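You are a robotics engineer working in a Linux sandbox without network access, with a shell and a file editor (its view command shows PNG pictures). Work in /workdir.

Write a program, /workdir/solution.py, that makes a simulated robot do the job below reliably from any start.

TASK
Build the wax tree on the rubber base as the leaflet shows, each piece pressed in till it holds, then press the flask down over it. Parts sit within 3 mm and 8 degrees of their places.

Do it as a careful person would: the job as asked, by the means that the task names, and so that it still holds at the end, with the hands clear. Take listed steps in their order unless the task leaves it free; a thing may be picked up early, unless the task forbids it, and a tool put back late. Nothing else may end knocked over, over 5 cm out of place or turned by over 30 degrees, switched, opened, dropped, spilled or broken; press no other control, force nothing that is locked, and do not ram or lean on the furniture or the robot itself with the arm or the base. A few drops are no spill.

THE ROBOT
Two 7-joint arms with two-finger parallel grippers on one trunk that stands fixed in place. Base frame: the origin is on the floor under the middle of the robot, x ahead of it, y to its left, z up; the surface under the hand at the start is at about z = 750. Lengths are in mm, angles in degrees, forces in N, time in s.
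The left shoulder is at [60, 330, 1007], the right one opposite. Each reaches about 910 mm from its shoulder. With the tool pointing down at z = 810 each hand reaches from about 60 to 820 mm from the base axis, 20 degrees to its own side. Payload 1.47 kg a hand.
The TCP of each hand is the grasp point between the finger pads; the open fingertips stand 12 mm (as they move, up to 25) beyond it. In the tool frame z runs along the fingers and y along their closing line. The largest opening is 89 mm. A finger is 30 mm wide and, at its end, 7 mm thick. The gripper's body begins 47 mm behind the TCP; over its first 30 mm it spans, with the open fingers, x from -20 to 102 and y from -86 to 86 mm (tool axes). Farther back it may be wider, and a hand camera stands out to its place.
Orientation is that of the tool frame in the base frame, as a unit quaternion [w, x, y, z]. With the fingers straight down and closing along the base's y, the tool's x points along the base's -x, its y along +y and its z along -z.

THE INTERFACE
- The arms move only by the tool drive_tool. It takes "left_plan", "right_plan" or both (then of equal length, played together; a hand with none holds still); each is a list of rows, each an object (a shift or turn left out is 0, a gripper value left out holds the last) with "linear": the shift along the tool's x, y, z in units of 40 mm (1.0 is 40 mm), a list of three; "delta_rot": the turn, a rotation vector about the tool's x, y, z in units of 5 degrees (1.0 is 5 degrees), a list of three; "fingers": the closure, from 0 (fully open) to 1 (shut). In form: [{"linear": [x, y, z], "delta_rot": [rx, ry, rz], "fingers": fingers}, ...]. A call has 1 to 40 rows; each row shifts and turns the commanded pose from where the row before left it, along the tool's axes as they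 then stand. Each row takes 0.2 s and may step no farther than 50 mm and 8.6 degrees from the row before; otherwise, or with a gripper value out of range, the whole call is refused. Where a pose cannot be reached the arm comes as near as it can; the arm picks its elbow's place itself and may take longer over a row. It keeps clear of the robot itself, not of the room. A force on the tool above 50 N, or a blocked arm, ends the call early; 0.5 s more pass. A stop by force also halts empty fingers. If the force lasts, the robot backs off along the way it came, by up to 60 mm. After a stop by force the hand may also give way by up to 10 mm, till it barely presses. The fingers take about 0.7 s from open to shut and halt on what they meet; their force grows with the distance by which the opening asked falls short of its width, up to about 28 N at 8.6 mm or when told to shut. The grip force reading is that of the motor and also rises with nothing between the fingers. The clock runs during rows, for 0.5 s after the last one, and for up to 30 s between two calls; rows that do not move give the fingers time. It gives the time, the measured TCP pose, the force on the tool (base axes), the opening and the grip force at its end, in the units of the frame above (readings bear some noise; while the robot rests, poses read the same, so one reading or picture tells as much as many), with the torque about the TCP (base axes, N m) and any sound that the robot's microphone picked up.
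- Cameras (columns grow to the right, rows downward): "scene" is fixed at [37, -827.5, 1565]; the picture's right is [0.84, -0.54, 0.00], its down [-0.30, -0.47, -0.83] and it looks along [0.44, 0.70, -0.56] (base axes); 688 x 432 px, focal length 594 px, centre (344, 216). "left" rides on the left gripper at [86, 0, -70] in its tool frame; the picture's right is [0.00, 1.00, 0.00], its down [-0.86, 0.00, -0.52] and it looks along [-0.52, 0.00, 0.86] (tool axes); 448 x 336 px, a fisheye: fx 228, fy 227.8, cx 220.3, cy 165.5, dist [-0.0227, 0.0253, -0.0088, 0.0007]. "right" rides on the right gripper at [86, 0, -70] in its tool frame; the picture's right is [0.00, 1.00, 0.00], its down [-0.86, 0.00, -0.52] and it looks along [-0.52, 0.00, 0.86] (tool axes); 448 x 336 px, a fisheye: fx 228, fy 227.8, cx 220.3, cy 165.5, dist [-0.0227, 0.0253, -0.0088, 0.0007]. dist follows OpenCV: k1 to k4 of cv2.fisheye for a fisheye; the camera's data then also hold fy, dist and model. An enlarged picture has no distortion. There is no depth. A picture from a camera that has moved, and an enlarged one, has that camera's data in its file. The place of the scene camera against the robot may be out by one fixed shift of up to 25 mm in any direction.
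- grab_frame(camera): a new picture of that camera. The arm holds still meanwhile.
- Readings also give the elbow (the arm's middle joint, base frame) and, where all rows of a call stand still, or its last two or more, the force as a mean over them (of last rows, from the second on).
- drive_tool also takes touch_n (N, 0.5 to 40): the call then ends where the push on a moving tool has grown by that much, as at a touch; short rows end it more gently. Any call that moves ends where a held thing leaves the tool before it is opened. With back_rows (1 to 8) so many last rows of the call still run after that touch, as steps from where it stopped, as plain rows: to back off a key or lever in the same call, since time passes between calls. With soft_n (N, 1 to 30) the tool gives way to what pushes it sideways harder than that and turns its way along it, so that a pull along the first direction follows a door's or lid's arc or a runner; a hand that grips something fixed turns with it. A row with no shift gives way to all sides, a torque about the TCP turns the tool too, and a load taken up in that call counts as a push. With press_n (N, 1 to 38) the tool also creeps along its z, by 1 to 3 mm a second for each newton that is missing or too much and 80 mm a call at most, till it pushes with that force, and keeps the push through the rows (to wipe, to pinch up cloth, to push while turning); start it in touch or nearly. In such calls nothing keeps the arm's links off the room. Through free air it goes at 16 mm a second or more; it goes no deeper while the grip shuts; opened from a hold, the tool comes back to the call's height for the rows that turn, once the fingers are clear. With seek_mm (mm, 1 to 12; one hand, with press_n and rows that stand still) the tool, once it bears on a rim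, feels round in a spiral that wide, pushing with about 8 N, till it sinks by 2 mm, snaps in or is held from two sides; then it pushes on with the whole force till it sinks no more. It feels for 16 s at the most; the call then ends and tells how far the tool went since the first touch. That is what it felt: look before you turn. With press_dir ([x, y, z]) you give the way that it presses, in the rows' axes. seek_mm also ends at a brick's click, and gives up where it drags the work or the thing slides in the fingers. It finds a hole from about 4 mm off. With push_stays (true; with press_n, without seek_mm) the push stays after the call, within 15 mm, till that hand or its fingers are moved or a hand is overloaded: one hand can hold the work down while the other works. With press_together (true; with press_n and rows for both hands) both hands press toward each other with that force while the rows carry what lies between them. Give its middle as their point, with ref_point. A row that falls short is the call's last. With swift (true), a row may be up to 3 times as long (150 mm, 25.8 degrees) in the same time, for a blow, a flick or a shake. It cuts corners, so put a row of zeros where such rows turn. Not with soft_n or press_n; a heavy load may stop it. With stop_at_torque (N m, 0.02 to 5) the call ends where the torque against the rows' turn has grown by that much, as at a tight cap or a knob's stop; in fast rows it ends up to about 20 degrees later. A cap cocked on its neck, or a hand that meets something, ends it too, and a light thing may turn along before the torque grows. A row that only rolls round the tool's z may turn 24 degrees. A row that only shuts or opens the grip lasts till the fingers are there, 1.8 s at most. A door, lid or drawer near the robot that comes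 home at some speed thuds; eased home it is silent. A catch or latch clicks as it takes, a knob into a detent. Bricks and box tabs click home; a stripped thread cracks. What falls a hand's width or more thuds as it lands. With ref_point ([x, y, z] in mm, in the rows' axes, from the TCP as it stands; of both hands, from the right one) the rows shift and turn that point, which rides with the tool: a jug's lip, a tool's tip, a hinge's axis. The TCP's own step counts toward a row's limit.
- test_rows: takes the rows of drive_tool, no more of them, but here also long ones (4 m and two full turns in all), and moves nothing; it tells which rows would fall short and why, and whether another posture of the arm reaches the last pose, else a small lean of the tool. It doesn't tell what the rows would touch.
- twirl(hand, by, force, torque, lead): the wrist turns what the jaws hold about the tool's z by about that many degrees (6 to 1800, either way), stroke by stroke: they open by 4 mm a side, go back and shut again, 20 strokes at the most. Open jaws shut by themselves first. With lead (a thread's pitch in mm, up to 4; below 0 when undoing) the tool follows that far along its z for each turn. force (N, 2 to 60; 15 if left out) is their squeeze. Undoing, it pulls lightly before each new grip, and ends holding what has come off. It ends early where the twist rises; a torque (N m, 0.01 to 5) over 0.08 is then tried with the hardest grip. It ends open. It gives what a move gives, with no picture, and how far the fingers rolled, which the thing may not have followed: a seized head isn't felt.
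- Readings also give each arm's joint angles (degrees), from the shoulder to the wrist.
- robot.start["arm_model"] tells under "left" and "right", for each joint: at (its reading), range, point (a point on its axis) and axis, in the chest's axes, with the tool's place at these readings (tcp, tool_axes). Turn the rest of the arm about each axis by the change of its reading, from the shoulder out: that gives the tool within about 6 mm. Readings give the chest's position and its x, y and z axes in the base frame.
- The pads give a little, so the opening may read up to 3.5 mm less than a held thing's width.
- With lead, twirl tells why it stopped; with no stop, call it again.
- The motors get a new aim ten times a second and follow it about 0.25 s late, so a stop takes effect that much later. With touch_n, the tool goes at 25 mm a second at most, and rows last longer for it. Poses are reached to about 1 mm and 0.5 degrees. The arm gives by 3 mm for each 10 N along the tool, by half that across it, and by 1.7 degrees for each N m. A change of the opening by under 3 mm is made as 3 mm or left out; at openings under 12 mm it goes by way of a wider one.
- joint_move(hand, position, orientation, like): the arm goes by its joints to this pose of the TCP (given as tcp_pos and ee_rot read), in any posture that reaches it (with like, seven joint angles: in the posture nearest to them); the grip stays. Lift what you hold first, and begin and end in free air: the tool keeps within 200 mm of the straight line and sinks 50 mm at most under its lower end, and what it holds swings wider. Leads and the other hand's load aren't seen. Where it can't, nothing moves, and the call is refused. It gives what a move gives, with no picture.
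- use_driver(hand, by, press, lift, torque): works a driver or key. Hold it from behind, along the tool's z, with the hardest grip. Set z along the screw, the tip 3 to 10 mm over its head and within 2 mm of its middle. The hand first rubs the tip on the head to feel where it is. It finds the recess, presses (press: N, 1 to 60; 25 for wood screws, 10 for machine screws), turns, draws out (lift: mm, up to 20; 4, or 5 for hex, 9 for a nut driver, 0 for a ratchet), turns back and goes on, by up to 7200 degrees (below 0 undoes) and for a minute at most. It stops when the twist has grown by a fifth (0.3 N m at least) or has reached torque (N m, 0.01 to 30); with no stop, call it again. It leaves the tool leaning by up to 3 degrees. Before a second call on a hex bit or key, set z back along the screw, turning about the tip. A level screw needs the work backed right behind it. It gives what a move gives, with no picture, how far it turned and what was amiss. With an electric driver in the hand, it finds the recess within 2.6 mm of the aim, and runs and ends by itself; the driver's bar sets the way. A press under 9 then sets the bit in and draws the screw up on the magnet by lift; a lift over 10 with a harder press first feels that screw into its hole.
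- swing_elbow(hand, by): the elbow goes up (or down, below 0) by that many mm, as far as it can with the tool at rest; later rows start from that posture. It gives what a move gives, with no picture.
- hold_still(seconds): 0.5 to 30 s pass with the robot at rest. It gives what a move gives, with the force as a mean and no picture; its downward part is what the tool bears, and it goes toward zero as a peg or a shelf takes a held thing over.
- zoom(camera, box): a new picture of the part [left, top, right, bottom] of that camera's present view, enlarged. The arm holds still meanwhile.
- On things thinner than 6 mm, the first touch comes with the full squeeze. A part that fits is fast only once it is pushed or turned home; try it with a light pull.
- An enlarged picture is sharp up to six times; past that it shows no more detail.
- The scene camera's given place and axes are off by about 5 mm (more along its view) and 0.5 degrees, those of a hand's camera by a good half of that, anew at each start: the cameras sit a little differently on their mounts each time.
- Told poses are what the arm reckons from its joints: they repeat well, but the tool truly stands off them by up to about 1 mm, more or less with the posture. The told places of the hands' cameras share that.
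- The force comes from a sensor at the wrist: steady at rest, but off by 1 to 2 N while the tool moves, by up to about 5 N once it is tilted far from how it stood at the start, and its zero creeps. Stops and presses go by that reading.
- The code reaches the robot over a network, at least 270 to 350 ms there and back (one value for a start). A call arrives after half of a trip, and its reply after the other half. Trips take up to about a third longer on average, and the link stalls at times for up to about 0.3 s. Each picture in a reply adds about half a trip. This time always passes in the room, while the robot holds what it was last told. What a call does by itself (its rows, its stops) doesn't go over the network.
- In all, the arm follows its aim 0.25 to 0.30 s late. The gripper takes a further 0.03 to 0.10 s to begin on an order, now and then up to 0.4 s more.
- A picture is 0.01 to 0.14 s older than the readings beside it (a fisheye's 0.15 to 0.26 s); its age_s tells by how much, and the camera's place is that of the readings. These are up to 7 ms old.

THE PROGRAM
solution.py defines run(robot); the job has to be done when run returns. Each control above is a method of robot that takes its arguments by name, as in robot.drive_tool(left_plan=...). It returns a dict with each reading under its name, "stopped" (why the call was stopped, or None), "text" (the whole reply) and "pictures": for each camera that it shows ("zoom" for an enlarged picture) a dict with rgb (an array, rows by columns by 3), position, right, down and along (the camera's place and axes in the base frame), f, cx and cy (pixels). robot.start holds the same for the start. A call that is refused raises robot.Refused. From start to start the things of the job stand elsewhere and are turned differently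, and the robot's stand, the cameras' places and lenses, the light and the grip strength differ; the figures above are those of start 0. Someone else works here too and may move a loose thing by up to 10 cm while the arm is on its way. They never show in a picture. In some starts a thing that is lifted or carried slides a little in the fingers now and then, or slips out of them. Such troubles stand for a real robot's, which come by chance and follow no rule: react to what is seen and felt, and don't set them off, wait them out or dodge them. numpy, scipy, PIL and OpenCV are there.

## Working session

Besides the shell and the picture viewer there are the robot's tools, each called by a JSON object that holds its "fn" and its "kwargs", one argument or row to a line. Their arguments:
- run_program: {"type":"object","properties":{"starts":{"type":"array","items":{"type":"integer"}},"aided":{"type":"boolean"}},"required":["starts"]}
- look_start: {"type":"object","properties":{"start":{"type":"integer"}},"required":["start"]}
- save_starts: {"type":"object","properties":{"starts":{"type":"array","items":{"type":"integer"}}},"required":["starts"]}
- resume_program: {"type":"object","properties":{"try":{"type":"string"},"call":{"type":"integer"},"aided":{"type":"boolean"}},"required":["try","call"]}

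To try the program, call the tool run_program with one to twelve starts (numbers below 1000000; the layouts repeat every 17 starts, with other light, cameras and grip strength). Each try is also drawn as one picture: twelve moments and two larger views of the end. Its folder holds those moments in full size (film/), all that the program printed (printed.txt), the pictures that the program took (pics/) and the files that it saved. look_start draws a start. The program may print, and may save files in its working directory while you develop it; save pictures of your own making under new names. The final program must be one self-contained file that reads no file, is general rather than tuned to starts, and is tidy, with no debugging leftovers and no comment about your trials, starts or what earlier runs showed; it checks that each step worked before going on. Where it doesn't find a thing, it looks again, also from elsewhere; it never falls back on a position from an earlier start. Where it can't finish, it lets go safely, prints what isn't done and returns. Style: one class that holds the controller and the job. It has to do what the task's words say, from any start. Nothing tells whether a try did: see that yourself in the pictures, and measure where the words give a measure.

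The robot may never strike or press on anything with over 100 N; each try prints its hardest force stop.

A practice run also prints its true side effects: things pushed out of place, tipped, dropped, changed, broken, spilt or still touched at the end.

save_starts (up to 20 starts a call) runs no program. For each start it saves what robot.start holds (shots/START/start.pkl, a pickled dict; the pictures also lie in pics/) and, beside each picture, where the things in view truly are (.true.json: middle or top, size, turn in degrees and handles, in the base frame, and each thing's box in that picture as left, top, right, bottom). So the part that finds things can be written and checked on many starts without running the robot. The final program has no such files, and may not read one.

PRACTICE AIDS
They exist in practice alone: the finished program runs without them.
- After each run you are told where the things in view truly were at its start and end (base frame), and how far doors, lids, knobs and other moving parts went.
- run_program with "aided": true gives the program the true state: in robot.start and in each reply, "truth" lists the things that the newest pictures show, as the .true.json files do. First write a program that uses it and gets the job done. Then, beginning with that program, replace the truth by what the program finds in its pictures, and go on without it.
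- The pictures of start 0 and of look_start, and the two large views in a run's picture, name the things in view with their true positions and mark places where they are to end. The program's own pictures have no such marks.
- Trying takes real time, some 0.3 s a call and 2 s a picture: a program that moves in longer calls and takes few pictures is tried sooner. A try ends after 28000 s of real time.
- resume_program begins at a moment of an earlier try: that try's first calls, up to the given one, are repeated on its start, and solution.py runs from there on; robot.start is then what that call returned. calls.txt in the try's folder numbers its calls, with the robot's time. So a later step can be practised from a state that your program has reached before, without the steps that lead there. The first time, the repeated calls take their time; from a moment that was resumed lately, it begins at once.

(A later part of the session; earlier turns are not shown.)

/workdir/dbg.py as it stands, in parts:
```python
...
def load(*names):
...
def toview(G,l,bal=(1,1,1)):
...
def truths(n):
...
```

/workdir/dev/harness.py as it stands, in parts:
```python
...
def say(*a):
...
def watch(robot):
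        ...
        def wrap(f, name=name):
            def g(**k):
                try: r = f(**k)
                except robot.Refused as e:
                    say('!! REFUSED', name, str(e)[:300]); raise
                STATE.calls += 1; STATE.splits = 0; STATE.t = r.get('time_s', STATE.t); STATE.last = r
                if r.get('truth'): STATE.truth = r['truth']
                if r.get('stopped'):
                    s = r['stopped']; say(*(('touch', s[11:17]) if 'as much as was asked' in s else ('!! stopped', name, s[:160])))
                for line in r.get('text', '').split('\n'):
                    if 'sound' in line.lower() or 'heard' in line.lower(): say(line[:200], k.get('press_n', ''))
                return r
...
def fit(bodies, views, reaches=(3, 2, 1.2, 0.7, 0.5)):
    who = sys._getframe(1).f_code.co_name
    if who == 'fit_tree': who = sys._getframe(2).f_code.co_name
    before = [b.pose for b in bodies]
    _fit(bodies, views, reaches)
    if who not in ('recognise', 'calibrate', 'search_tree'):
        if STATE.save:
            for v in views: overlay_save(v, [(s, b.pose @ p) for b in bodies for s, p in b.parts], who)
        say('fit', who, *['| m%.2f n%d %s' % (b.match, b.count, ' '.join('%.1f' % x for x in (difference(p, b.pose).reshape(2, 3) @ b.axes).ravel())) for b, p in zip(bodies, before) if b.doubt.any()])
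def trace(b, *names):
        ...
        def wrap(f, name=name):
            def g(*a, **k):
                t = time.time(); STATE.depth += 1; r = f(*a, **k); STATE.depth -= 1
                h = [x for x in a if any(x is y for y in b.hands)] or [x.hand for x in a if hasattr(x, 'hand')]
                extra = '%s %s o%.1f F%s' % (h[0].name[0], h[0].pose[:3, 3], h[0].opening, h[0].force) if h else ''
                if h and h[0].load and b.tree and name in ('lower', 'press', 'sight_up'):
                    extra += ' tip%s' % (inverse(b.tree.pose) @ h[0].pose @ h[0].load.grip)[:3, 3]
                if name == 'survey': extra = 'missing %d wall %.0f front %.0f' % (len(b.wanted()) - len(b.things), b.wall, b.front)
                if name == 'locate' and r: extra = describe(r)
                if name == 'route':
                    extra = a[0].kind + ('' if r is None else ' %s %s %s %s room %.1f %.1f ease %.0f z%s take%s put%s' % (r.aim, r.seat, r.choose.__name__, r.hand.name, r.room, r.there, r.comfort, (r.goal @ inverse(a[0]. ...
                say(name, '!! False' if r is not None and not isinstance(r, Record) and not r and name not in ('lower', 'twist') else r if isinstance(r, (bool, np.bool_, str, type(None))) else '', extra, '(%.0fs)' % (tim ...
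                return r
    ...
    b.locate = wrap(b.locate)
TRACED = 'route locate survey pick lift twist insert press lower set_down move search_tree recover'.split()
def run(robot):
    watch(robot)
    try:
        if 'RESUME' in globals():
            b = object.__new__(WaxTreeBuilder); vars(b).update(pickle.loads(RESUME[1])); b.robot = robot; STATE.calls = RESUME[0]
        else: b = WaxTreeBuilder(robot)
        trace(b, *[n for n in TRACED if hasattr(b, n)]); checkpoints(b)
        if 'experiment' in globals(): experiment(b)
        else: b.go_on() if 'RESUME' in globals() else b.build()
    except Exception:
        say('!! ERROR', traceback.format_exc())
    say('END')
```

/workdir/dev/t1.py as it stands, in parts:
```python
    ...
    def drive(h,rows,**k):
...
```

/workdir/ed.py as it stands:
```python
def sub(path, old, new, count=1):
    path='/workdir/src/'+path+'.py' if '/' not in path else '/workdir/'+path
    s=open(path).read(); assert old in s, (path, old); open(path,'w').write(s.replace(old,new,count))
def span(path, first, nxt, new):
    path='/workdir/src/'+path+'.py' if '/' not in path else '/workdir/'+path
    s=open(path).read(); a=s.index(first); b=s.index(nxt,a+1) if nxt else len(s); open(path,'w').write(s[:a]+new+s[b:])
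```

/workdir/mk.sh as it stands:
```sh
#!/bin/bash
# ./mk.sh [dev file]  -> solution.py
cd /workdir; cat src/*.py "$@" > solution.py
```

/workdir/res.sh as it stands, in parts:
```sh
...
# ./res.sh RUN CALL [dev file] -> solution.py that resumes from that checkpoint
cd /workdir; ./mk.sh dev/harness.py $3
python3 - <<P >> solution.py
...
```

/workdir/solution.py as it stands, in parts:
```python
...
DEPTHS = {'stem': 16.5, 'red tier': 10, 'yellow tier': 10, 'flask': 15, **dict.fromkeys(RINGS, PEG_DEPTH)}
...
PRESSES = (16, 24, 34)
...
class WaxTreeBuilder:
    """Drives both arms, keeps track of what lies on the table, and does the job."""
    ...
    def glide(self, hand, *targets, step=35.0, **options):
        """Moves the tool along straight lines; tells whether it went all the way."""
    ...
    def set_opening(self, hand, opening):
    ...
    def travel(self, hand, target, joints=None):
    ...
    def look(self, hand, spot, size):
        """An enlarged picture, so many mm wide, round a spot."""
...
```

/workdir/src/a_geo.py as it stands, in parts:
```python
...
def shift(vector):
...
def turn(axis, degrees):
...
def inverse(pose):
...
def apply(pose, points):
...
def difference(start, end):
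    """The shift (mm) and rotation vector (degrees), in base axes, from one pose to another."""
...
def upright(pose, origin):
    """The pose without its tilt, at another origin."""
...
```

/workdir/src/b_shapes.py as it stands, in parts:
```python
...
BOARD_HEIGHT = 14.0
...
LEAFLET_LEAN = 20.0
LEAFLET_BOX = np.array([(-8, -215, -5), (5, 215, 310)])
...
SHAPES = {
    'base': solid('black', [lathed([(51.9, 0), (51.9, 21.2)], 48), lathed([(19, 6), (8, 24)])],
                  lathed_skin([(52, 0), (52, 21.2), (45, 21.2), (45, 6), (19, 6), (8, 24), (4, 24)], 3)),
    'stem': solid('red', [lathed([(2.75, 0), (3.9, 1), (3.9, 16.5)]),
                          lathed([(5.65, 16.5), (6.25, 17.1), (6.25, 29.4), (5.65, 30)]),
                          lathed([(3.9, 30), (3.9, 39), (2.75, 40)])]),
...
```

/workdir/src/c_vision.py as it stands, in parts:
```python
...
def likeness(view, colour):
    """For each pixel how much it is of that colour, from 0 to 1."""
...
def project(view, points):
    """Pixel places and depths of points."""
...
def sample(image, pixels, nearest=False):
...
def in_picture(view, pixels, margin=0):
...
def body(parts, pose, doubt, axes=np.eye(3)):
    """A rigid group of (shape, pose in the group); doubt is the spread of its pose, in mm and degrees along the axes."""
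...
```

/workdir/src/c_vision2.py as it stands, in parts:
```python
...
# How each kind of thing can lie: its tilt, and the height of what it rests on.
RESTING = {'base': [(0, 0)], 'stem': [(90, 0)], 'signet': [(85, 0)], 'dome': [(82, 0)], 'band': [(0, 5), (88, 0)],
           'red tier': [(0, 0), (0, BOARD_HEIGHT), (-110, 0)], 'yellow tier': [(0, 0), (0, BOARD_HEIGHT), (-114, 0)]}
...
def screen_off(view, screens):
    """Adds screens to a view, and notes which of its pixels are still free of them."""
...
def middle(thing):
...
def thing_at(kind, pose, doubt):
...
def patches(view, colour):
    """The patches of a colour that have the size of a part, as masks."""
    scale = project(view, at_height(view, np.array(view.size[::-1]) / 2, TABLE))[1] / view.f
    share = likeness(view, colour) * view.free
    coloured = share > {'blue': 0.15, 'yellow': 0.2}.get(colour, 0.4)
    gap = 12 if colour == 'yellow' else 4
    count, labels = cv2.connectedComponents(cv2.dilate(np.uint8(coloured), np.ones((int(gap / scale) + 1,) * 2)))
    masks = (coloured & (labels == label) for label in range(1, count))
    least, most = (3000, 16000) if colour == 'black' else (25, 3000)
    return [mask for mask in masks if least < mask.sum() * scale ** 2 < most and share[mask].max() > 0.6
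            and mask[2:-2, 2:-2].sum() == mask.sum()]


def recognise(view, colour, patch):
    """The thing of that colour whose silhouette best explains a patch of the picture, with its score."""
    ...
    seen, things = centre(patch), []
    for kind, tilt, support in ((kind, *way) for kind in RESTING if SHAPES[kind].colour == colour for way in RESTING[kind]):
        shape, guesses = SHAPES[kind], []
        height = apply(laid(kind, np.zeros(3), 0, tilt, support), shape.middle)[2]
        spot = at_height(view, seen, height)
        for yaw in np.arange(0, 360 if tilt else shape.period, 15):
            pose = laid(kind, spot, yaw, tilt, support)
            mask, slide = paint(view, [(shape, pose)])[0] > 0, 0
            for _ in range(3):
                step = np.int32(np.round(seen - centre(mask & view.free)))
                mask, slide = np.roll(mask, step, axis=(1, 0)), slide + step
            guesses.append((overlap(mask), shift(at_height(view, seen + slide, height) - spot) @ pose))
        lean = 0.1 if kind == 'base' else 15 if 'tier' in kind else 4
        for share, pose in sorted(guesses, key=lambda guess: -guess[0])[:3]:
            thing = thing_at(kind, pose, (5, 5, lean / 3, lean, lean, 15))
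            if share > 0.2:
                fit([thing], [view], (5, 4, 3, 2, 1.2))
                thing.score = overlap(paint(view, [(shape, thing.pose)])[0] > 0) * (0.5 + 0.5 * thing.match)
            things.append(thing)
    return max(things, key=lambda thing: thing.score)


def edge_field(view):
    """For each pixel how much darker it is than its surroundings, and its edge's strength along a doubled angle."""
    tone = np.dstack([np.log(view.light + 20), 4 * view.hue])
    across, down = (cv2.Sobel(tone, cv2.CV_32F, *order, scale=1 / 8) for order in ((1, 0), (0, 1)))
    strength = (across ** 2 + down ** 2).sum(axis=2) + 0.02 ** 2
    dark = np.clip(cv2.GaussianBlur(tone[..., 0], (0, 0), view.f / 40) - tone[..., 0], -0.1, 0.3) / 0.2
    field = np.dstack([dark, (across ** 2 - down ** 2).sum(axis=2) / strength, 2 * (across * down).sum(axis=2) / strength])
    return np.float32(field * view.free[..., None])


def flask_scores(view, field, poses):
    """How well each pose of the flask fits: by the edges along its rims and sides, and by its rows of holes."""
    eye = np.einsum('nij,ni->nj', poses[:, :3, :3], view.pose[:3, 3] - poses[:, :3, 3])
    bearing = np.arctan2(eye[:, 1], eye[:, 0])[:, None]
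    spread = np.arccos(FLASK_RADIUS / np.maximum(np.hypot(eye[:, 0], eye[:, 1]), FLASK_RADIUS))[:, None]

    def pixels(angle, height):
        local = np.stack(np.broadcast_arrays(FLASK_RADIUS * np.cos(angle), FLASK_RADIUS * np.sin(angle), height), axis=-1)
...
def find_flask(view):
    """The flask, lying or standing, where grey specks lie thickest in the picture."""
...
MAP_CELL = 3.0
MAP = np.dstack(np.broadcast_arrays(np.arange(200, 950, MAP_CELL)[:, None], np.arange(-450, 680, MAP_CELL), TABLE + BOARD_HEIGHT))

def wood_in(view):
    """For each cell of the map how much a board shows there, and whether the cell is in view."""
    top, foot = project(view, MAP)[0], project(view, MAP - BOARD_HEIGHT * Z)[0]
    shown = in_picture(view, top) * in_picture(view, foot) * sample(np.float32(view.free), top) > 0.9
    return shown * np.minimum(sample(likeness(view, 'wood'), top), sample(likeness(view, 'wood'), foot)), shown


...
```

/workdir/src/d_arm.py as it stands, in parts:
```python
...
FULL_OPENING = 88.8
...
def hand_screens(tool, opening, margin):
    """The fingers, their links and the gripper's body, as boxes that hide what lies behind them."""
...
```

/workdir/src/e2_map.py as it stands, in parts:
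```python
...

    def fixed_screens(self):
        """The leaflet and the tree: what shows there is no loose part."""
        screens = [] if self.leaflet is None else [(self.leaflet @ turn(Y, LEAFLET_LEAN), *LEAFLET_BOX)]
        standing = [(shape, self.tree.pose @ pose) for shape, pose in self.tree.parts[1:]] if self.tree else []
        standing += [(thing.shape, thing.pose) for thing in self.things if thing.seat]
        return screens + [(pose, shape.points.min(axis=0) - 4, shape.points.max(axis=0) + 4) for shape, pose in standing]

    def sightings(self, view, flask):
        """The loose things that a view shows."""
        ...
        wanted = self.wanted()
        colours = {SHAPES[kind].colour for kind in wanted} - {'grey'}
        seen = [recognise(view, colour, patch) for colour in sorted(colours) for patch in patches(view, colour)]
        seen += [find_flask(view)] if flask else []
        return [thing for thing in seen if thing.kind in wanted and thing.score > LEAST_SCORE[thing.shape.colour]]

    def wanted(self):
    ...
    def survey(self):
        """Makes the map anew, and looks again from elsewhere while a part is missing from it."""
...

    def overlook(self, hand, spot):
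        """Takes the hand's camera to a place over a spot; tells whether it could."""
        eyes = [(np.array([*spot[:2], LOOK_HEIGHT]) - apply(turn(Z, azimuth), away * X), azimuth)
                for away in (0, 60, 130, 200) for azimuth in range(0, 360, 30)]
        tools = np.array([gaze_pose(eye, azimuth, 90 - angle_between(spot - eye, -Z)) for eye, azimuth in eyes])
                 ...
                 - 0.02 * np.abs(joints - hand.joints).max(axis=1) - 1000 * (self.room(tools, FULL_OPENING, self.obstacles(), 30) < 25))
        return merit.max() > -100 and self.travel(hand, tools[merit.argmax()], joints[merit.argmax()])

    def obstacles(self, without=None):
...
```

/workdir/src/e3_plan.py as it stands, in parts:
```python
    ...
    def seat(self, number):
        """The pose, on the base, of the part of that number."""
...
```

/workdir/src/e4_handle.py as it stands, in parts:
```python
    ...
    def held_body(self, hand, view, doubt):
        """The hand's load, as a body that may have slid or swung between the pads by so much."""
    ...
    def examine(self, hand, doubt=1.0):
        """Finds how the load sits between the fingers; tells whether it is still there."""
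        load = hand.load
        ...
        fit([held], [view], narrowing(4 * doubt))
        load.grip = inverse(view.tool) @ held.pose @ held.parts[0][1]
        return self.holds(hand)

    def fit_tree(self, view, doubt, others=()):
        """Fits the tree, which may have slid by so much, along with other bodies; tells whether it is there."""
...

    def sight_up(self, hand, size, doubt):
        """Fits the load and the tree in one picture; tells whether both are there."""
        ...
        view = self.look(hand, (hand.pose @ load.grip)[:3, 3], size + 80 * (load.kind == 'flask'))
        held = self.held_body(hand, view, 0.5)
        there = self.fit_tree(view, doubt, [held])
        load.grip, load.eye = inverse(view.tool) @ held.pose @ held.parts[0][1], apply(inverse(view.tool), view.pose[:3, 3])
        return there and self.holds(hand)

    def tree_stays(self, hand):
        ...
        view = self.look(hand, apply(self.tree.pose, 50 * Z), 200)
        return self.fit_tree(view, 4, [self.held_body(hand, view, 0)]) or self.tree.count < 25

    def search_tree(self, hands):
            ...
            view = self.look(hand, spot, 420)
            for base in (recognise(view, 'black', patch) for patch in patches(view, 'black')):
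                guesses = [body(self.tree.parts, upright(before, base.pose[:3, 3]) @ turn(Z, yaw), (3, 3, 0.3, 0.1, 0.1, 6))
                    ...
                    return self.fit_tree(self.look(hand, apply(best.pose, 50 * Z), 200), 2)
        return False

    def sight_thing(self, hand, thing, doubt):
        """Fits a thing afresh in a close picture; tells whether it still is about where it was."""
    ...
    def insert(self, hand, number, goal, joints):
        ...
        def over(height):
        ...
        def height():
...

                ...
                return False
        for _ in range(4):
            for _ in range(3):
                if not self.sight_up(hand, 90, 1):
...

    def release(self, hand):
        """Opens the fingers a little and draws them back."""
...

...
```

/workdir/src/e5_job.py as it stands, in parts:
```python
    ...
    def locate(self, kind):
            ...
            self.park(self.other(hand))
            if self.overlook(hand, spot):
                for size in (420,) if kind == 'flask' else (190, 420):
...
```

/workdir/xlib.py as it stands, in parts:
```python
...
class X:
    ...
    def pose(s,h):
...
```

View /workdir/v/m.jpg

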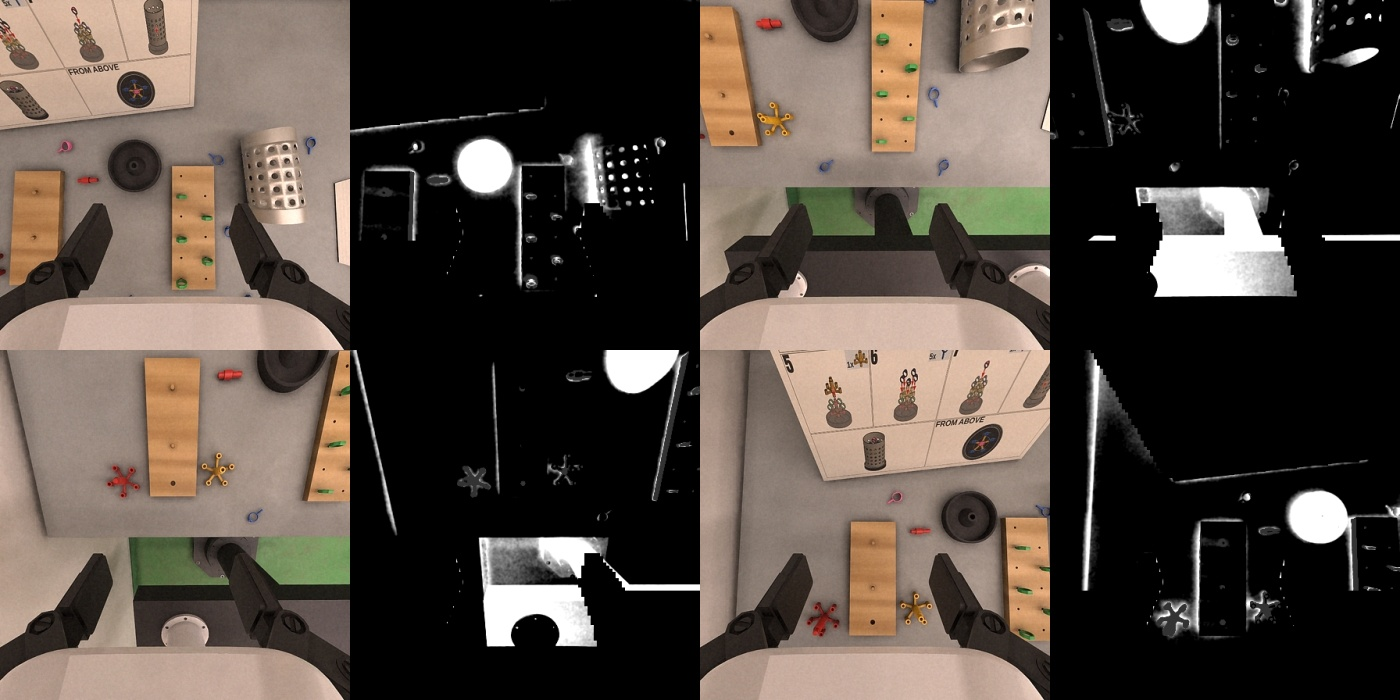

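```bash
cd /workdir; python3 - <<'E'
from ed import *
sub('c_vision2',"RESTING = {'base': [(0, 0)], ","RESTING = {")
sub('c_vision2',"""    least, most = (3000, 16000) if colour == 'black' else (25, 3000)
    return [mask for mask in masks if least < mask.sum() * scale ** 2 < most and""","""    return [mask for mask in masks if 25 < mask.sum() * scale ** 2 < 3000 and""")
sub('c_vision2',"lean = 0.1 if kind == 'base' else 15 if","lean = 15 if")
sub('c_vision2',"def wood_in(view):",'''def find_base(view):
    """The base, where a black disc of its size shows best on the table."""
    pixels = project(view, MAP)[0]
    shown = in_picture(view, pixels) * sample(np.float32(view.free), pixels)
    black = shown * sample(likeness(view, 'black'), pixels)
    radius = MAP_CELL * np.hypot(*np.mgrid[-24:25, -24:25])
    inside, around = (np.float32(zone / zone.sum()) for zone in (radius < 50, (radius > 58) & (radius < 72)))
    disc = cv2.filter2D(black, -1, inside) - cv2.filter2D(black + 0.7 * (1 - shown), -1, around)
    base = thing_at('base', shift(MAP.reshape(-1, 3)[disc.argmax()] - BOARD_HEIGHT * Z), (5, 5, 0.3, 0.1, 0.1, 0))
    fit([base], [view], (8, 5, 3, 2, 1.2))
    base.score = disc.max() * base.match
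    return base


def wood_in(view):''')
sub('e2_map',"""        colours = {SHAPES[kind].colour for kind in wanted} - {'grey'}
""","""        colours = {SHAPES[kind].colour for kind in wanted if kind in RESTING}
""")
sub('e2_map',"        seen += [find_flask(view)] if flask else []\n","        seen += [find_flask(view)] if flask else []\n        seen += [find_base(view)] if 'base' in wanted else []\n")
span('e2_map','    def fixed_screens(','        standing = [','''    def leaflet_screens(self):
        return [] if self.leaflet is None else [(self.leaflet @ turn(Y, LEAFLET_LEAN), *LEAFLET_BOX)]

    def fixed_screens(self):
        """The leaflet and the tree: what shows there is no loose part."""
''')
sub('e2_map',"return screens + [(pose","return self.leaflet_screens() + [(pose")
sub('e2_map','''    def overlook(self, hand, spot):
        """Takes the hand's camera to a place over a spot; tells whether it could."""
''','''    def overlook(self, hand, spot, aside=0):
        """Takes the hand's camera to a place over a spot, at least so far aside; tells whether it could."""
''')
sub('e2_map',"for away in (0, 60, 130, 200) for azimuth","for away in (0, 60, 130, 200) if away >= aside for azimuth")
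sub('e2_map',"""        return merit.max() > -100 and self.travel(hand, tools[merit.argmax()], joints[merit.argmax()])
""","""        if merit.max() < -100 or not self.travel(hand, tools[merit.argmax()], joints[merit.argmax()]):
            return False
        if not hand.load:
            self.set_opening(hand, FULL_OPENING)
        return True
""")
sub('e5_job',"if self.overlook(hand, spot):","if self.overlook(hand, spot, aside=130 * (kind == 'flask')):")
sub('e4_handle',"self.tree.count < 25","self.tree.count < 80")
span('e4_handle',"            for base in (recognise(view","        return False\n\n    def sight_thing",'''            screen_off(view, self.leaflet_screens())
            found = upright(before, find_base(view).pose[:3, 3])
            guesses = [body(self.tree.parts, found @ turn(Z, yaw), (3, 3, 0.3, 0.1, 0.1, 6)) for yaw in range(-180, 180, 12)]
            for guess in guesses:
                fit([guess], [view], (5, 3, 2))
            best = max(guesses, key=lambda guess: guess.match - 3e-4 * abs(difference(before, guess.pose)[5]))
            if best.match > 0.5:
                for thing in self.things:
                    thing.pose = best.pose @ inverse(before) @ thing.pose if thing.seat else thing.pose
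                self.tree.pose = best.pose
                return self.fit_tree(self.look(hand, apply(best.pose, 50 * Z), 200), 2)
''')
sub('e4_handle',"""    def sight_up(self, hand, size, doubt):""","""    def sight_up(self, hand, size, doubt, slip=0.5):""")
sub('e4_handle',"held = self.held_body(hand, view, 0.5)","held = self.held_body(hand, view, slip)")
sub('e4_handle',"load.grip, load.eye = inverse(view.tool) @ held.pose @ held.parts[0][1], apply(inverse(view.tool), view.pose[:3, 3])","load.grip = inverse(view.tool) @ held.pose @ held.parts[0][1]")
span('e4_handle',"        for _ in range(4):\n            for _ in range(3):","    def release(",'''        for _ in range(3):
            for _ in range(3):
                if not self.sight_up(hand, 90, 1):
                    return False
                miss = difference(hand.pose @ load.grip, over(2.5) @ load.grip)
                self.glide(hand, over(2.5), step=4)
                if np.abs(miss[:2]).max() < 0.5 and abs(miss[2]) < 1.5:
                    break
            self.lower(hand, height() + depth)
            if height() > -3.5:
                self.push(hand, 8, seek_mm=4)
            if self.sight_up(hand, 90, 1.7, slip=1.5) and self.sits(hand, number):
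                return True
            self.glide(hand, shift(max(6 - height(), 0) * Z) @ hand.pose, step=4)
            if not self.examine(hand, 2):
                return False
        return False

    def sits(self, hand, number):
        """Whether the load's lower end is well down in the seat of that number."""
        offset = (inverse(self.tree.pose @ self.seat(number)) @ hand.pose @ hand.load.grip)[:3, 3]
        return np.hypot(*offset[:2]) < 3 and -3 < offset[2] < DEPTHS[hand.load.kind] - 3

    def push(self, hand, force, **options):
        """Pushes straight down with that force; tells whether something snapped home."""
        return 'snap' in self.drive(hand, [{}] * 10, press_n=force, press_dir=(-hand.pose[2, :3]).tolist(), **options)['text']

    def press(self, hand):
        return any(self.push(hand, force) for force in PRESSES)

''')
sub('dev/harness.py',"lower set_down move search_tree recover'","lower set_down move search_tree recover push sits'")
sub('dev/harness.py',"('lower', 'press', 'sight_up')","('lower', 'push', 'sits')")
sub('dev/harness.py',"not in ('lower', 'twist')","not in ('lower', 'twist', 'push')")
sub('dev/harness.py',"'calibrate', 'search_tree')","'calibrate', 'search_tree', 'find_base')")
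sub('dev/harness.py',"                for line in r.get('text'","                if k.get('seek_mm'): say('SEEK', r['text'][:r['text'].find('time_s')][-300:].replace('\\n', ' '))\n                for line in r.get('text'")
sub('dev/harness.py',"say('!! ERROR', traceback.format_exc())","say('!! ERROR', 'snags' if 'Error: snags' in traceback.format_exc() else traceback.format_exc()[-700:])")
E
cat > t.py <<'E'
from replay import *
for n in range(17):
    T=[t for t in truths(n) if 'base' in t['name']][0]['centre']; out=[]
    for l in survey(n):
        if l['pic']['f']>260: continue
        v=toview(G,l); screen_off(v,hand_screens(v.tool,88.8,.7)); t=find_base(v)
        out.append(('+' if np.hypot(*(middle(t)[:2]-T[:2]))<10 else '-')+'%.2f'%t.score)
    print(n,*out)
E
python3 t.py
cat > dev/bias.py <<'E'
_lower = WaxTreeBuilder.lower
RND = np.random.default_rng(1)
def lower(self, hand, distance, step=0.7):
    if sys._getframe(2).f_code.co_name == 'insert' and not getattr(hand.load, 'biased', 0):
        hand.load.biased = 1; a = RND.uniform(0, 7); say('bias', np.degrees(a))
        self.glide(hand, shift([1.8 * np.cos(a), 1.8 * np.sin(a), 0]) @ hand.pose)
    return _lower(self, hand, distance, step)
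WaxTreeBuilder.lower = lower
E
./mk.sh dev/harness.py dev/bias.py
```

```text
0 -0.05 -0.17 +1.00 +0.62 -0.06 +0.98
1 -0.01 -0.09 +0.84 +0.91 +0.81 +0.74
2 -0.02 -0.04 -0.03 +0.90 +0.94 -0.05
3 -0.03 -0.07 -0.06 +0.86 +0.85 -0.07
4 +0.56 +0.81 +0.61 +0.96 -0.26 -0.37
5 -0.07 -0.00 -0.08 +0.94 +0.97 -0.05
6 -0.02 +0.40 +0.94 +0.96 +0.90 +0.77
7 -0.08 -0.03 +0.85 +0.75 +0.71 +0.84
8 -0.05 +0.84 -0.06 +0.99 +0.90 -0.05
9 -0.06 +0.68 +0.92 +0.91 +0.84 +0.83
10 -0.01 +0.78 -0.09 +0.98 -0.79 -0.09
11 -0.03 -0.01 +0.99 -0.21 +0.48 +0.99
12 -0.04 +0.89 +0.74 +0.93 +0.91 -0.07
13 -0.05 -0.18 -0.05 +0.95 +0.98 -0.03
14 -0.06 -0.19 -0.07 +0.87 +0.82 -0.09
15 +0.84 -0.02 +0.99 -0.12 -0.02 +0.88
16 -0.06 +0.77 +0.84 +0.94 +0.91 +0.70
```

```bash
cd /workdir && ls && wc -l src/*.py dev/*.py
```

```text
bad.sh
bak
bench.py
dbg.py
dev
e1.py
ed.py
fingerfit.py
lay.py
leaf.pkl
lg.sh
m3.pkl
maps.pkl
mk.sh
mkmaps.py
mont.py
old_solution_018.py
pic.py
pics
rec.pkl
replay.py
res.sh
runs
sh.sh
shapefit.py
shapefit2.py
shapelib.py
shots
solution.py
src
st.py
start0
t.py
t_board.py
t_f.py
t_leaf.py
t_mount.py
t_plan.py
t_rec.py
t_rec2.py
t_zoom.py
v
xlib.py
   75 src/a_geo.py
   94 src/b_shapes.py
  206 src/c_vision.py
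  224 src/c_vision2.py
  160 src/d_arm.py
   99 src/d_grasp.py
  146 src/e1_control.py
  139 src/e2_map.py
  135 src/e3_plan.py
  195 src/e4_handle.py
   91 src/e5_job.py
    8 dev/bias.py
   83 dev/harness.py
   30 dev/survey0.py
   15 dev/t1.py
   13 dev/t2.py
   41 dev/t3.py
   16 dev/t4.py
 1770 total
```

```bash
cd /workdir && cat src/e1_control.py src/e2_map.py
```

```text
# ---------------------------------------------------------------- the controller and the job

BUILD_ORDER = ['base', 'stem', 'red tier', *['band'] * 5, 'yellow tier', *['signet'] * 5, 'dome', 'flask']
CUPS = [apply(turn(Z, yaw), CUP_CIRCLE * X) + (CUP_HEIGHT - PEG_DEPTH) * Z for yaw in (0, 72, -72, 144, -144)]
# For each part the earlier one that bears it, and its place on that.
SEATS = [None, (0, 7.5 * Z), (0, 37.5 * Z), *((2, cup) for cup in CUPS), (2, 46.4 * Z), *((8, cup) for cup in CUPS),
         (8, (46.2 - PEG_DEPTH) * Z), (0, 6 * Z)]
# How far each kind of part goes into its seat.
DEPTHS = {'stem': 16.5, 'red tier': 10, 'yellow tier': 10, 'flask': 15, **dict.fromkeys(RINGS, PEG_DEPTH)}
# How far above its seat a part stands before it is pressed in.
LOOSE = 1.5
CRUISE_HEIGHT = TABLE + 215
LOOK_HEIGHT = TABLE + 320
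SURVEY_HEIGHT = TABLE + 330
# Camera places (x, y) and elevations from which the whole table shows.
SURVEY = {'right': [(620, -180, 87), (450, -180, 105)],
          'left': [(620, 90, 87), (450, 90, 105), (450, 360, 105), (620, 360, 87)]}
SURVEY_OFFSETS = [(0, 0, 0), (45, -70, -30), (-40, 70, -30)]
TOUCH = 3.0
PRESSES = (16, 24, 34)
LEAST_EASE = 2.0
LEAST_ROOM = 0.4
LEAST_SCORE = {'black': 0.3, 'red': 0.25, 'yellow': 0.22, 'green': 0.25, 'blue': 0.1, 'pink': 0.25, 'grey': 0.3}


class WaxTreeBuilder:
    """Drives both arms, keeps track of what lies on the table, and does the job."""

    def __init__(self, robot):
        self.robot = robot
        self.hands = [Record(name=name, side=side, arm=read_arm(robot.start, name), lens=robot.start['pictures'][name], mount=np.eye(4),
                             balance=np.ones(3), calibrated=False, load=None, parked=False)
                      for name, side in (('left', 1), ('right', -1))]
        self.wall = 480.0
        self.front = 620.0
        self.leaflet = None
        self.wood = np.zeros(MAP.shape[:2])
        self.things = []
        self.tree = None
        self.snags = []
        self.read(robot.start)

    # ------------------------------------------------------------ moving

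    def other(self, hand):
        return self.hands[hand is self.hands[0]]

    def read(self, reply):
        for hand in self.hands:
            if f'{hand.name}_tcp_pos' in reply:
                rotation = Rotation.from_quat(np.roll(reply[f'{hand.name}_ee_rot'], -1)).as_matrix()
                hand.pose = frame(rotation, reply[f'{hand.name}_tcp_pos'])
                hand.joints = np.array(reply[f'{hand.name}_joint angles'])
                hand.opening = reply[f'{hand.name}_opening']
                hand.force = np.array(reply[f'{hand.name}_contact_force'])
        return reply

    def drive(self, hand, rows, **options):
        return self.read(self.robot.drive_tool(**{f'{hand.name}_plan': rows}, **options))

    def glide(self, hand, *targets, step=35.0, **options):
        """Moves the tool along straight lines; tells whether it went all the way."""
        rows, pose = [], hand.pose
        for target in targets:
            change = difference(pose, target)
            count = int(max(np.linalg.norm(change[:3]) / step, np.linalg.norm(change[3:]) / 7)) + 1
            for _ in range(count):
                along, about = (change / count).reshape(2, 3) @ pose[:3, :3]
                rows.append({'linear': (along / 40).tolist(), 'delta_rot': (about / 5).tolist()})
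                pose = nudged(pose, change / count)
        rows.append({'linear': [0, 0, 0]})
        return not any(self.drive(hand, rows[first:first + 40], **options)['stopped'] for first in range(0, len(rows), 40))

    def set_opening(self, hand, opening):
        self.drive(hand, [{'fingers': float(np.clip(1 - opening / FULL_OPENING, 0, 1))}])

    def extremes(self, hand, pose):
        """The outermost points of the hand and its load at a tool pose."""
        points = hand_corners(pose[None], hand.opening)[0]
        return np.vstack([points, apply(pose @ hand.load.grip, hand.load.shape.points)]) if hand.load else points

    def gate(self, hand, pose):
        """A pose in free air over the given one, drawn in from the leaflet, the wall and the end of the reach."""
        outward = (pose[:3, 3] - 250 * pose[:3, 2] - hand.arm.points[0]) * [1, 1, 0]
        spot = pose[:3, 3] - unit(outward) * max(np.linalg.norm(outward) - 560, 0)
        spot[2] += max(CRUISE_HEIGHT - self.extremes(hand, pose)[:, 2].min(), 0)
        return frame(pose[:3, :3], np.minimum(spot, [self.front, self.wall - 140, np.inf]))

    def swing(self, hand, target, joints, splits=3):
        """Goes by the joints to a pose in free air; by halves where the way would dip, stray or is refused."""
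        like = solve_arm(hand.arm, target[None], [joints])[0][0]
        path = np.linspace(hand.joints, like, 11)
        tools = arm_chain(hand.arm, path)[2]
        points = np.vstack([self.extremes(hand, tool) for tool in tools])
        if not splits or (points[:, 2].min() > CRUISE_HEIGHT - 30 and np.all(points[:, :2] < [self.front + 110, self.wall - 20])):
            quaternion = np.roll(Rotation.from_matrix(target[:3, :3]).as_quat(), 1)
            try:
                return not self.read(self.robot.joint_move(hand=hand.name, position=target[:3, 3].tolist(),
                                                           orientation=quaternion.tolist(), like=like.tolist()))['stopped']
            except self.robot.Refused:
                if not splits:
                    return False
        return self.swing(hand, self.gate(hand, tools[5]), path[5], splits - 1) and self.swing(hand, target, like, splits - 1)

    def cruise(self, hand, target, joints=None):
        """Goes up and across to the gate of a pose, in the posture that leads down to those joint angles."""
        if joints is None:
            joints = postures(hand.arm, target[None], self.wall)[0][0]
        leave, hand.parked = self.gate(hand, hand.pose), False
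        risen = np.abs(difference(hand.pose, leave)).max() < 5 or self.glide(hand, between(hand.pose, leave), leave)
        return risen and self.swing(hand, self.gate(hand, target), joints)

    def come_down(self, hand, target):
        return self.glide(hand, between(target, hand.pose), target)

    def travel(self, hand, target, joints=None):
        return self.cruise(hand, target, joints) and self.come_down(hand, target)

    def lower(self, hand, distance, step=0.7):
        """Lowers the hand gently by that far at the most; tells whether it touched something."""
        count = int(np.clip(np.ceil(distance / step), 1, 38))
        rows = [{'linear': (-hand.pose[2, :3] * distance / count / 40).tolist()}] * count
        return bool(self.drive(hand, rows, touch_n=TOUCH)['stopped'])

    def park(self, hand):
        if not hand.parked:
            hand.parked = self.travel(hand, shift((330, hand.side * 370, CRUISE_HEIGHT + 60)) @ turn(X, 180))

    # ------------------------------------------------------------ looking

    def look(self, hand, spot, size):
        """An enlarged picture, so many mm wide, round a spot."""
        lens = hand.lens
        local = apply(inverse(hand.pose @ CAMERA), spot)
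        outward = np.radians(angle_between(local, Z)) * local[:2] / (np.linalg.norm(local[:2]) + 1e-9)
        half = np.clip(lens['f'] * np.arctan(size / 2 / np.linalg.norm(local)), 28, 160)
        middle = np.clip([lens['cx'], lens['cy']] + lens['f'] * outward, half, lens['rgb'].shape[1::-1] - half)
        box = np.int32(np.r_[middle - half, middle + half]).tolist()
        picture = self.robot.zoom(camera=hand.name, box=box)['pictures']['zoom']
        axes = Rotation.from_matrix(np.c_[picture['right'], picture['down'], picture['along']]).as_matrix()
        told = frame(axes, picture['position'])
        view = make_view(picture, told @ hand.mount, hand.balance)
        view.tool = hand.pose = told @ inverse(CAMERA)
        screen_off(view, hand_screens(view.tool, hand.opening, 0.7))
        return view


    def calibrate(self, hand):
        """Balances the camera's colours on the table, and finds its place on the hand from the fingertips."""
        view = self.look(hand, apply(hand.pose @ CAMERA, 300 * Z), 600)
        spots = at_height(view, pixel_grid(view), TABLE)
        red, blue = np.median(view.hue[(np.abs(spots[..., 0] - 580) < 90) & view.free], axis=0)
        hand.balance = hand.balance / 3 / np.array([red, 1 - red - blue, blue])
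        self.set_opening(hand, 20)
        view = self.look(hand, apply(hand.pose, 12 * Z), 70)
        view.screens, view.doubt, told = [], 3.0, view.pose
        fit([body([(finger_shape(hand.opening), np.eye(4))], view.tool, 0)], [view], (4, 3, 2, 1.2, 0.7, 0.5))
        hand.mount = hand.mount @ inverse(told) @ view.pose
        hand.calibrated = True

    def leaflet_screens(self):
        return [] if self.leaflet is None else [(self.leaflet @ turn(Y, LEAFLET_LEAN), *LEAFLET_BOX)]

    def fixed_screens(self):
        """The leaflet and the tree: what shows there is no loose part."""
        standing = [(shape, self.tree.pose @ pose) for shape, pose in self.tree.parts[1:]] if self.tree else []
        standing += [(thing.shape, thing.pose) for thing in self.things if thing.seat]
        return self.leaflet_screens() + [(pose, shape.points.min(axis=0) - 4, shape.points.max(axis=0) + 4) for shape, pose in standing]

    def sightings(self, view, flask):
        """The loose things that a view shows."""
        screen_off(view, self.fixed_screens())
        wanted = self.wanted()
        colours = {SHAPES[kind].colour for kind in wanted if kind in RESTING}
        seen = [recognise(view, colour, patch) for colour in sorted(colours) for patch in patches(view, colour)]
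        seen += [find_flask(view)] if flask else []
        seen += [find_base(view)] if 'base' in wanted else []
        return [thing for thing in seen if thing.kind in wanted and thing.score > LEAST_SCORE[thing.shape.colour]]

    def wanted(self):
        """The kinds of the parts that are still loose."""
        return BUILD_ORDER[len(self.tree.parts) if self.tree else 0:]

    def sweep(self, offset):
        """Pictures of the whole table."""
        views = []
        for hand in self.hands[::-1]:
            self.park(self.other(hand))
            for x, y, elevation in SURVEY[hand.name]:
                eye = np.minimum(np.add((x, y, SURVEY_HEIGHT), offset), [np.inf, self.wall - 120, np.inf])
                self.travel(hand, gaze_pose(eye, 0, elevation))
                if not hand.calibrated:
                    self.calibrate(hand)
                self.set_opening(hand, FULL_OPENING)
                views.append(self.look(hand, apply(hand.pose @ CAMERA, 300 * Z), 600))
        return views

    def survey(self):
        """Makes the map anew, and looks again from elsewhere while a part is missing from it."""
        views, seen, seated = [], [], [thing for thing in self.things if thing.seat]
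        for offset in SURVEY_OFFSETS:
            latest = self.sweep(offset)
            views += latest
            self.leaflet = find_leaflet(views)
            if self.leaflet is not None:
                self.front = apply(self.leaflet, [(0, -LEAFLET_WIDTH / 2, 0), (0, LEAFLET_WIDTH / 2, 0)])[:, 0].min() - 50
            seen += [thing for view in latest for thing in self.sightings(view, flask=True)]
            self.wall = find_wall(views)
            wood, shown = np.sum([wood_in(view) for view in views], axis=0)
            self.wood = wood / np.maximum(shown, 1)
            self.things = list(seated)
            for thing in sorted(seen, key=lambda thing: -thing.score):
                alike = [other for other in self.things if other.shape.colour == thing.shape.colour]
                if (sum(other.kind == thing.kind for other in alike) < self.wanted().count(thing.kind)
                        and all(np.linalg.norm((middle(other) - middle(thing))[:2]) > 22 for other in alike)):
                    self.things.append(thing)
            if len(self.things) == len(self.wanted()):
                return

    def refresh(self, view, flask):
        """Renews the part of the map that a view shows."""
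        def shown(thing, margin):
            pixels = project(view, apply(thing.pose, thing.shape.skin[::10]))[0]
            return in_picture(view, pixels, margin).all() and sample(np.float32(view.free), pixels).mean() > 0.7

        def outdated(thing):
            if thing.kind == 'flask' or thing.seat:
                return flask and not thing.seat
            return shown(thing, 25) or any(other.shape.colour == thing.shape.colour
                                           and np.linalg.norm(middle(other) - middle(thing)) < 20 for other in seen)

        seen = [thing for thing in self.sightings(view, flask) if shown(thing, 0)]
        self.things = seen + [thing for thing in self.things if not outdated(thing)]
        wood, cells = wood_in(view)
        self.wood[cells] = wood[cells]
        for thing in seen:
            self.settle(thing, view)

    def settle(self, thing, view):
        """Slides a thing along the line of sight till it rests on the table or a board, where it nearly does."""
        cell = np.int32(np.clip(np.round((middle(thing) - MAP[0, 0])[:2] / MAP_CELL), 0, np.array(MAP.shape[:2]) - 1))
        on_board = board_cells(self.wood)[tuple(cell)]
        rests = TABLE + (5 if thing.kind == 'band' and thing.pose[2, 2] > 0.7 else BOARD_HEIGHT) * on_board
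        if 'tier' in thing.kind:
            rests = TABLE + BOARD_HEIGHT * (lowest(thing) > TABLE + BOARD_HEIGHT / 2)
            if abs(rests - lowest(thing)) > 5 or 5 < angle_between(thing.pose[:3, 2], Z) < 45:
                return
        ray = middle(thing) - view.pose[:3, 3]
        thing.pose = shift(ray * (rests - lowest(thing)) / ray[2]) @ thing.pose

    def overlook(self, hand, spot, aside=0):
        """Takes the hand's camera to a place over a spot, at least so far aside; tells whether it could."""
        eyes = [(np.array([*spot[:2], LOOK_HEIGHT]) - apply(turn(Z, azimuth), away * X), azimuth)
                for away in (0, 60, 130, 200) if away >= aside for azimuth in range(0, 360, 30)]
        tools = np.array([gaze_pose(eye, azimuth, 90 - angle_between(spot - eye, -Z)) for eye, azimuth in eyes])
        joints, comfort = postures(hand.arm, tools, self.wall)
        merit = (np.minimum(comfort, 15) - 0.05 * np.linalg.norm([eye - spot for eye, _ in eyes], axis=1)
                 - 0.02 * np.abs(joints - hand.joints).max(axis=1) - 1000 * (self.room(tools, FULL_OPENING, self.obstacles(), 30) < 25))
        if merit.max() < -100 or not self.travel(hand, tools[merit.argmax()], joints[merit.argmax()]):
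            return False
        if not hand.load:
            self.set_opening(hand, FULL_OPENING)
        return True

    def obstacles(self, without=None):
        """Points all over what stands on the table."""
        clouds = [apply(thing.pose, thing.shape.skin) for thing in self.things if thing is not without]
        boards = board_cells(self.wood)
        rims = boards & ~(cv2.erode(np.uint8(boards), np.ones((3, 3))) > 0)
        clouds += [MAP[boards]] + [MAP[rims] - depth * Z for depth in (4, 8, 12)]
        if self.tree:
            clouds += [apply(self.tree.pose @ pose, shape.skin) for shape, pose in self.tree.parts]
        return np.vstack(clouds)

    def room(self, tools, opening, points, most=6.0):
        """For each tool pose the least distance from the hand to the points, the table, the leaflet and the wall."""
        corners = hand_corners(tools, opening, first=4)
        least = np.minimum(corners[..., 2] - TABLE - 3, self.wall - 15 - corners[..., 1]).min(axis=1)
        if self.leaflet is not None:
            face = apply(inverse(self.leaflet @ turn(Y, LEAFLET_LEAN)), hand_corners(tools, opening))
            least = np.minimum(least, np.max([-10 - face[..., 0], np.abs(face[..., 1]) - LEAFLET_WIDTH / 2 - 60], axis=0).min(axis=1))
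        near = np.linalg.norm(points - tools[:, :3, 3].mean(axis=0), axis=1) < 330 + np.ptp(tools[:, :3, 3], axis=0).max()
        free = least > 0
        least[free] = np.minimum(least[free], clearance(tools[free], opening, points[near], most))
        return least
```

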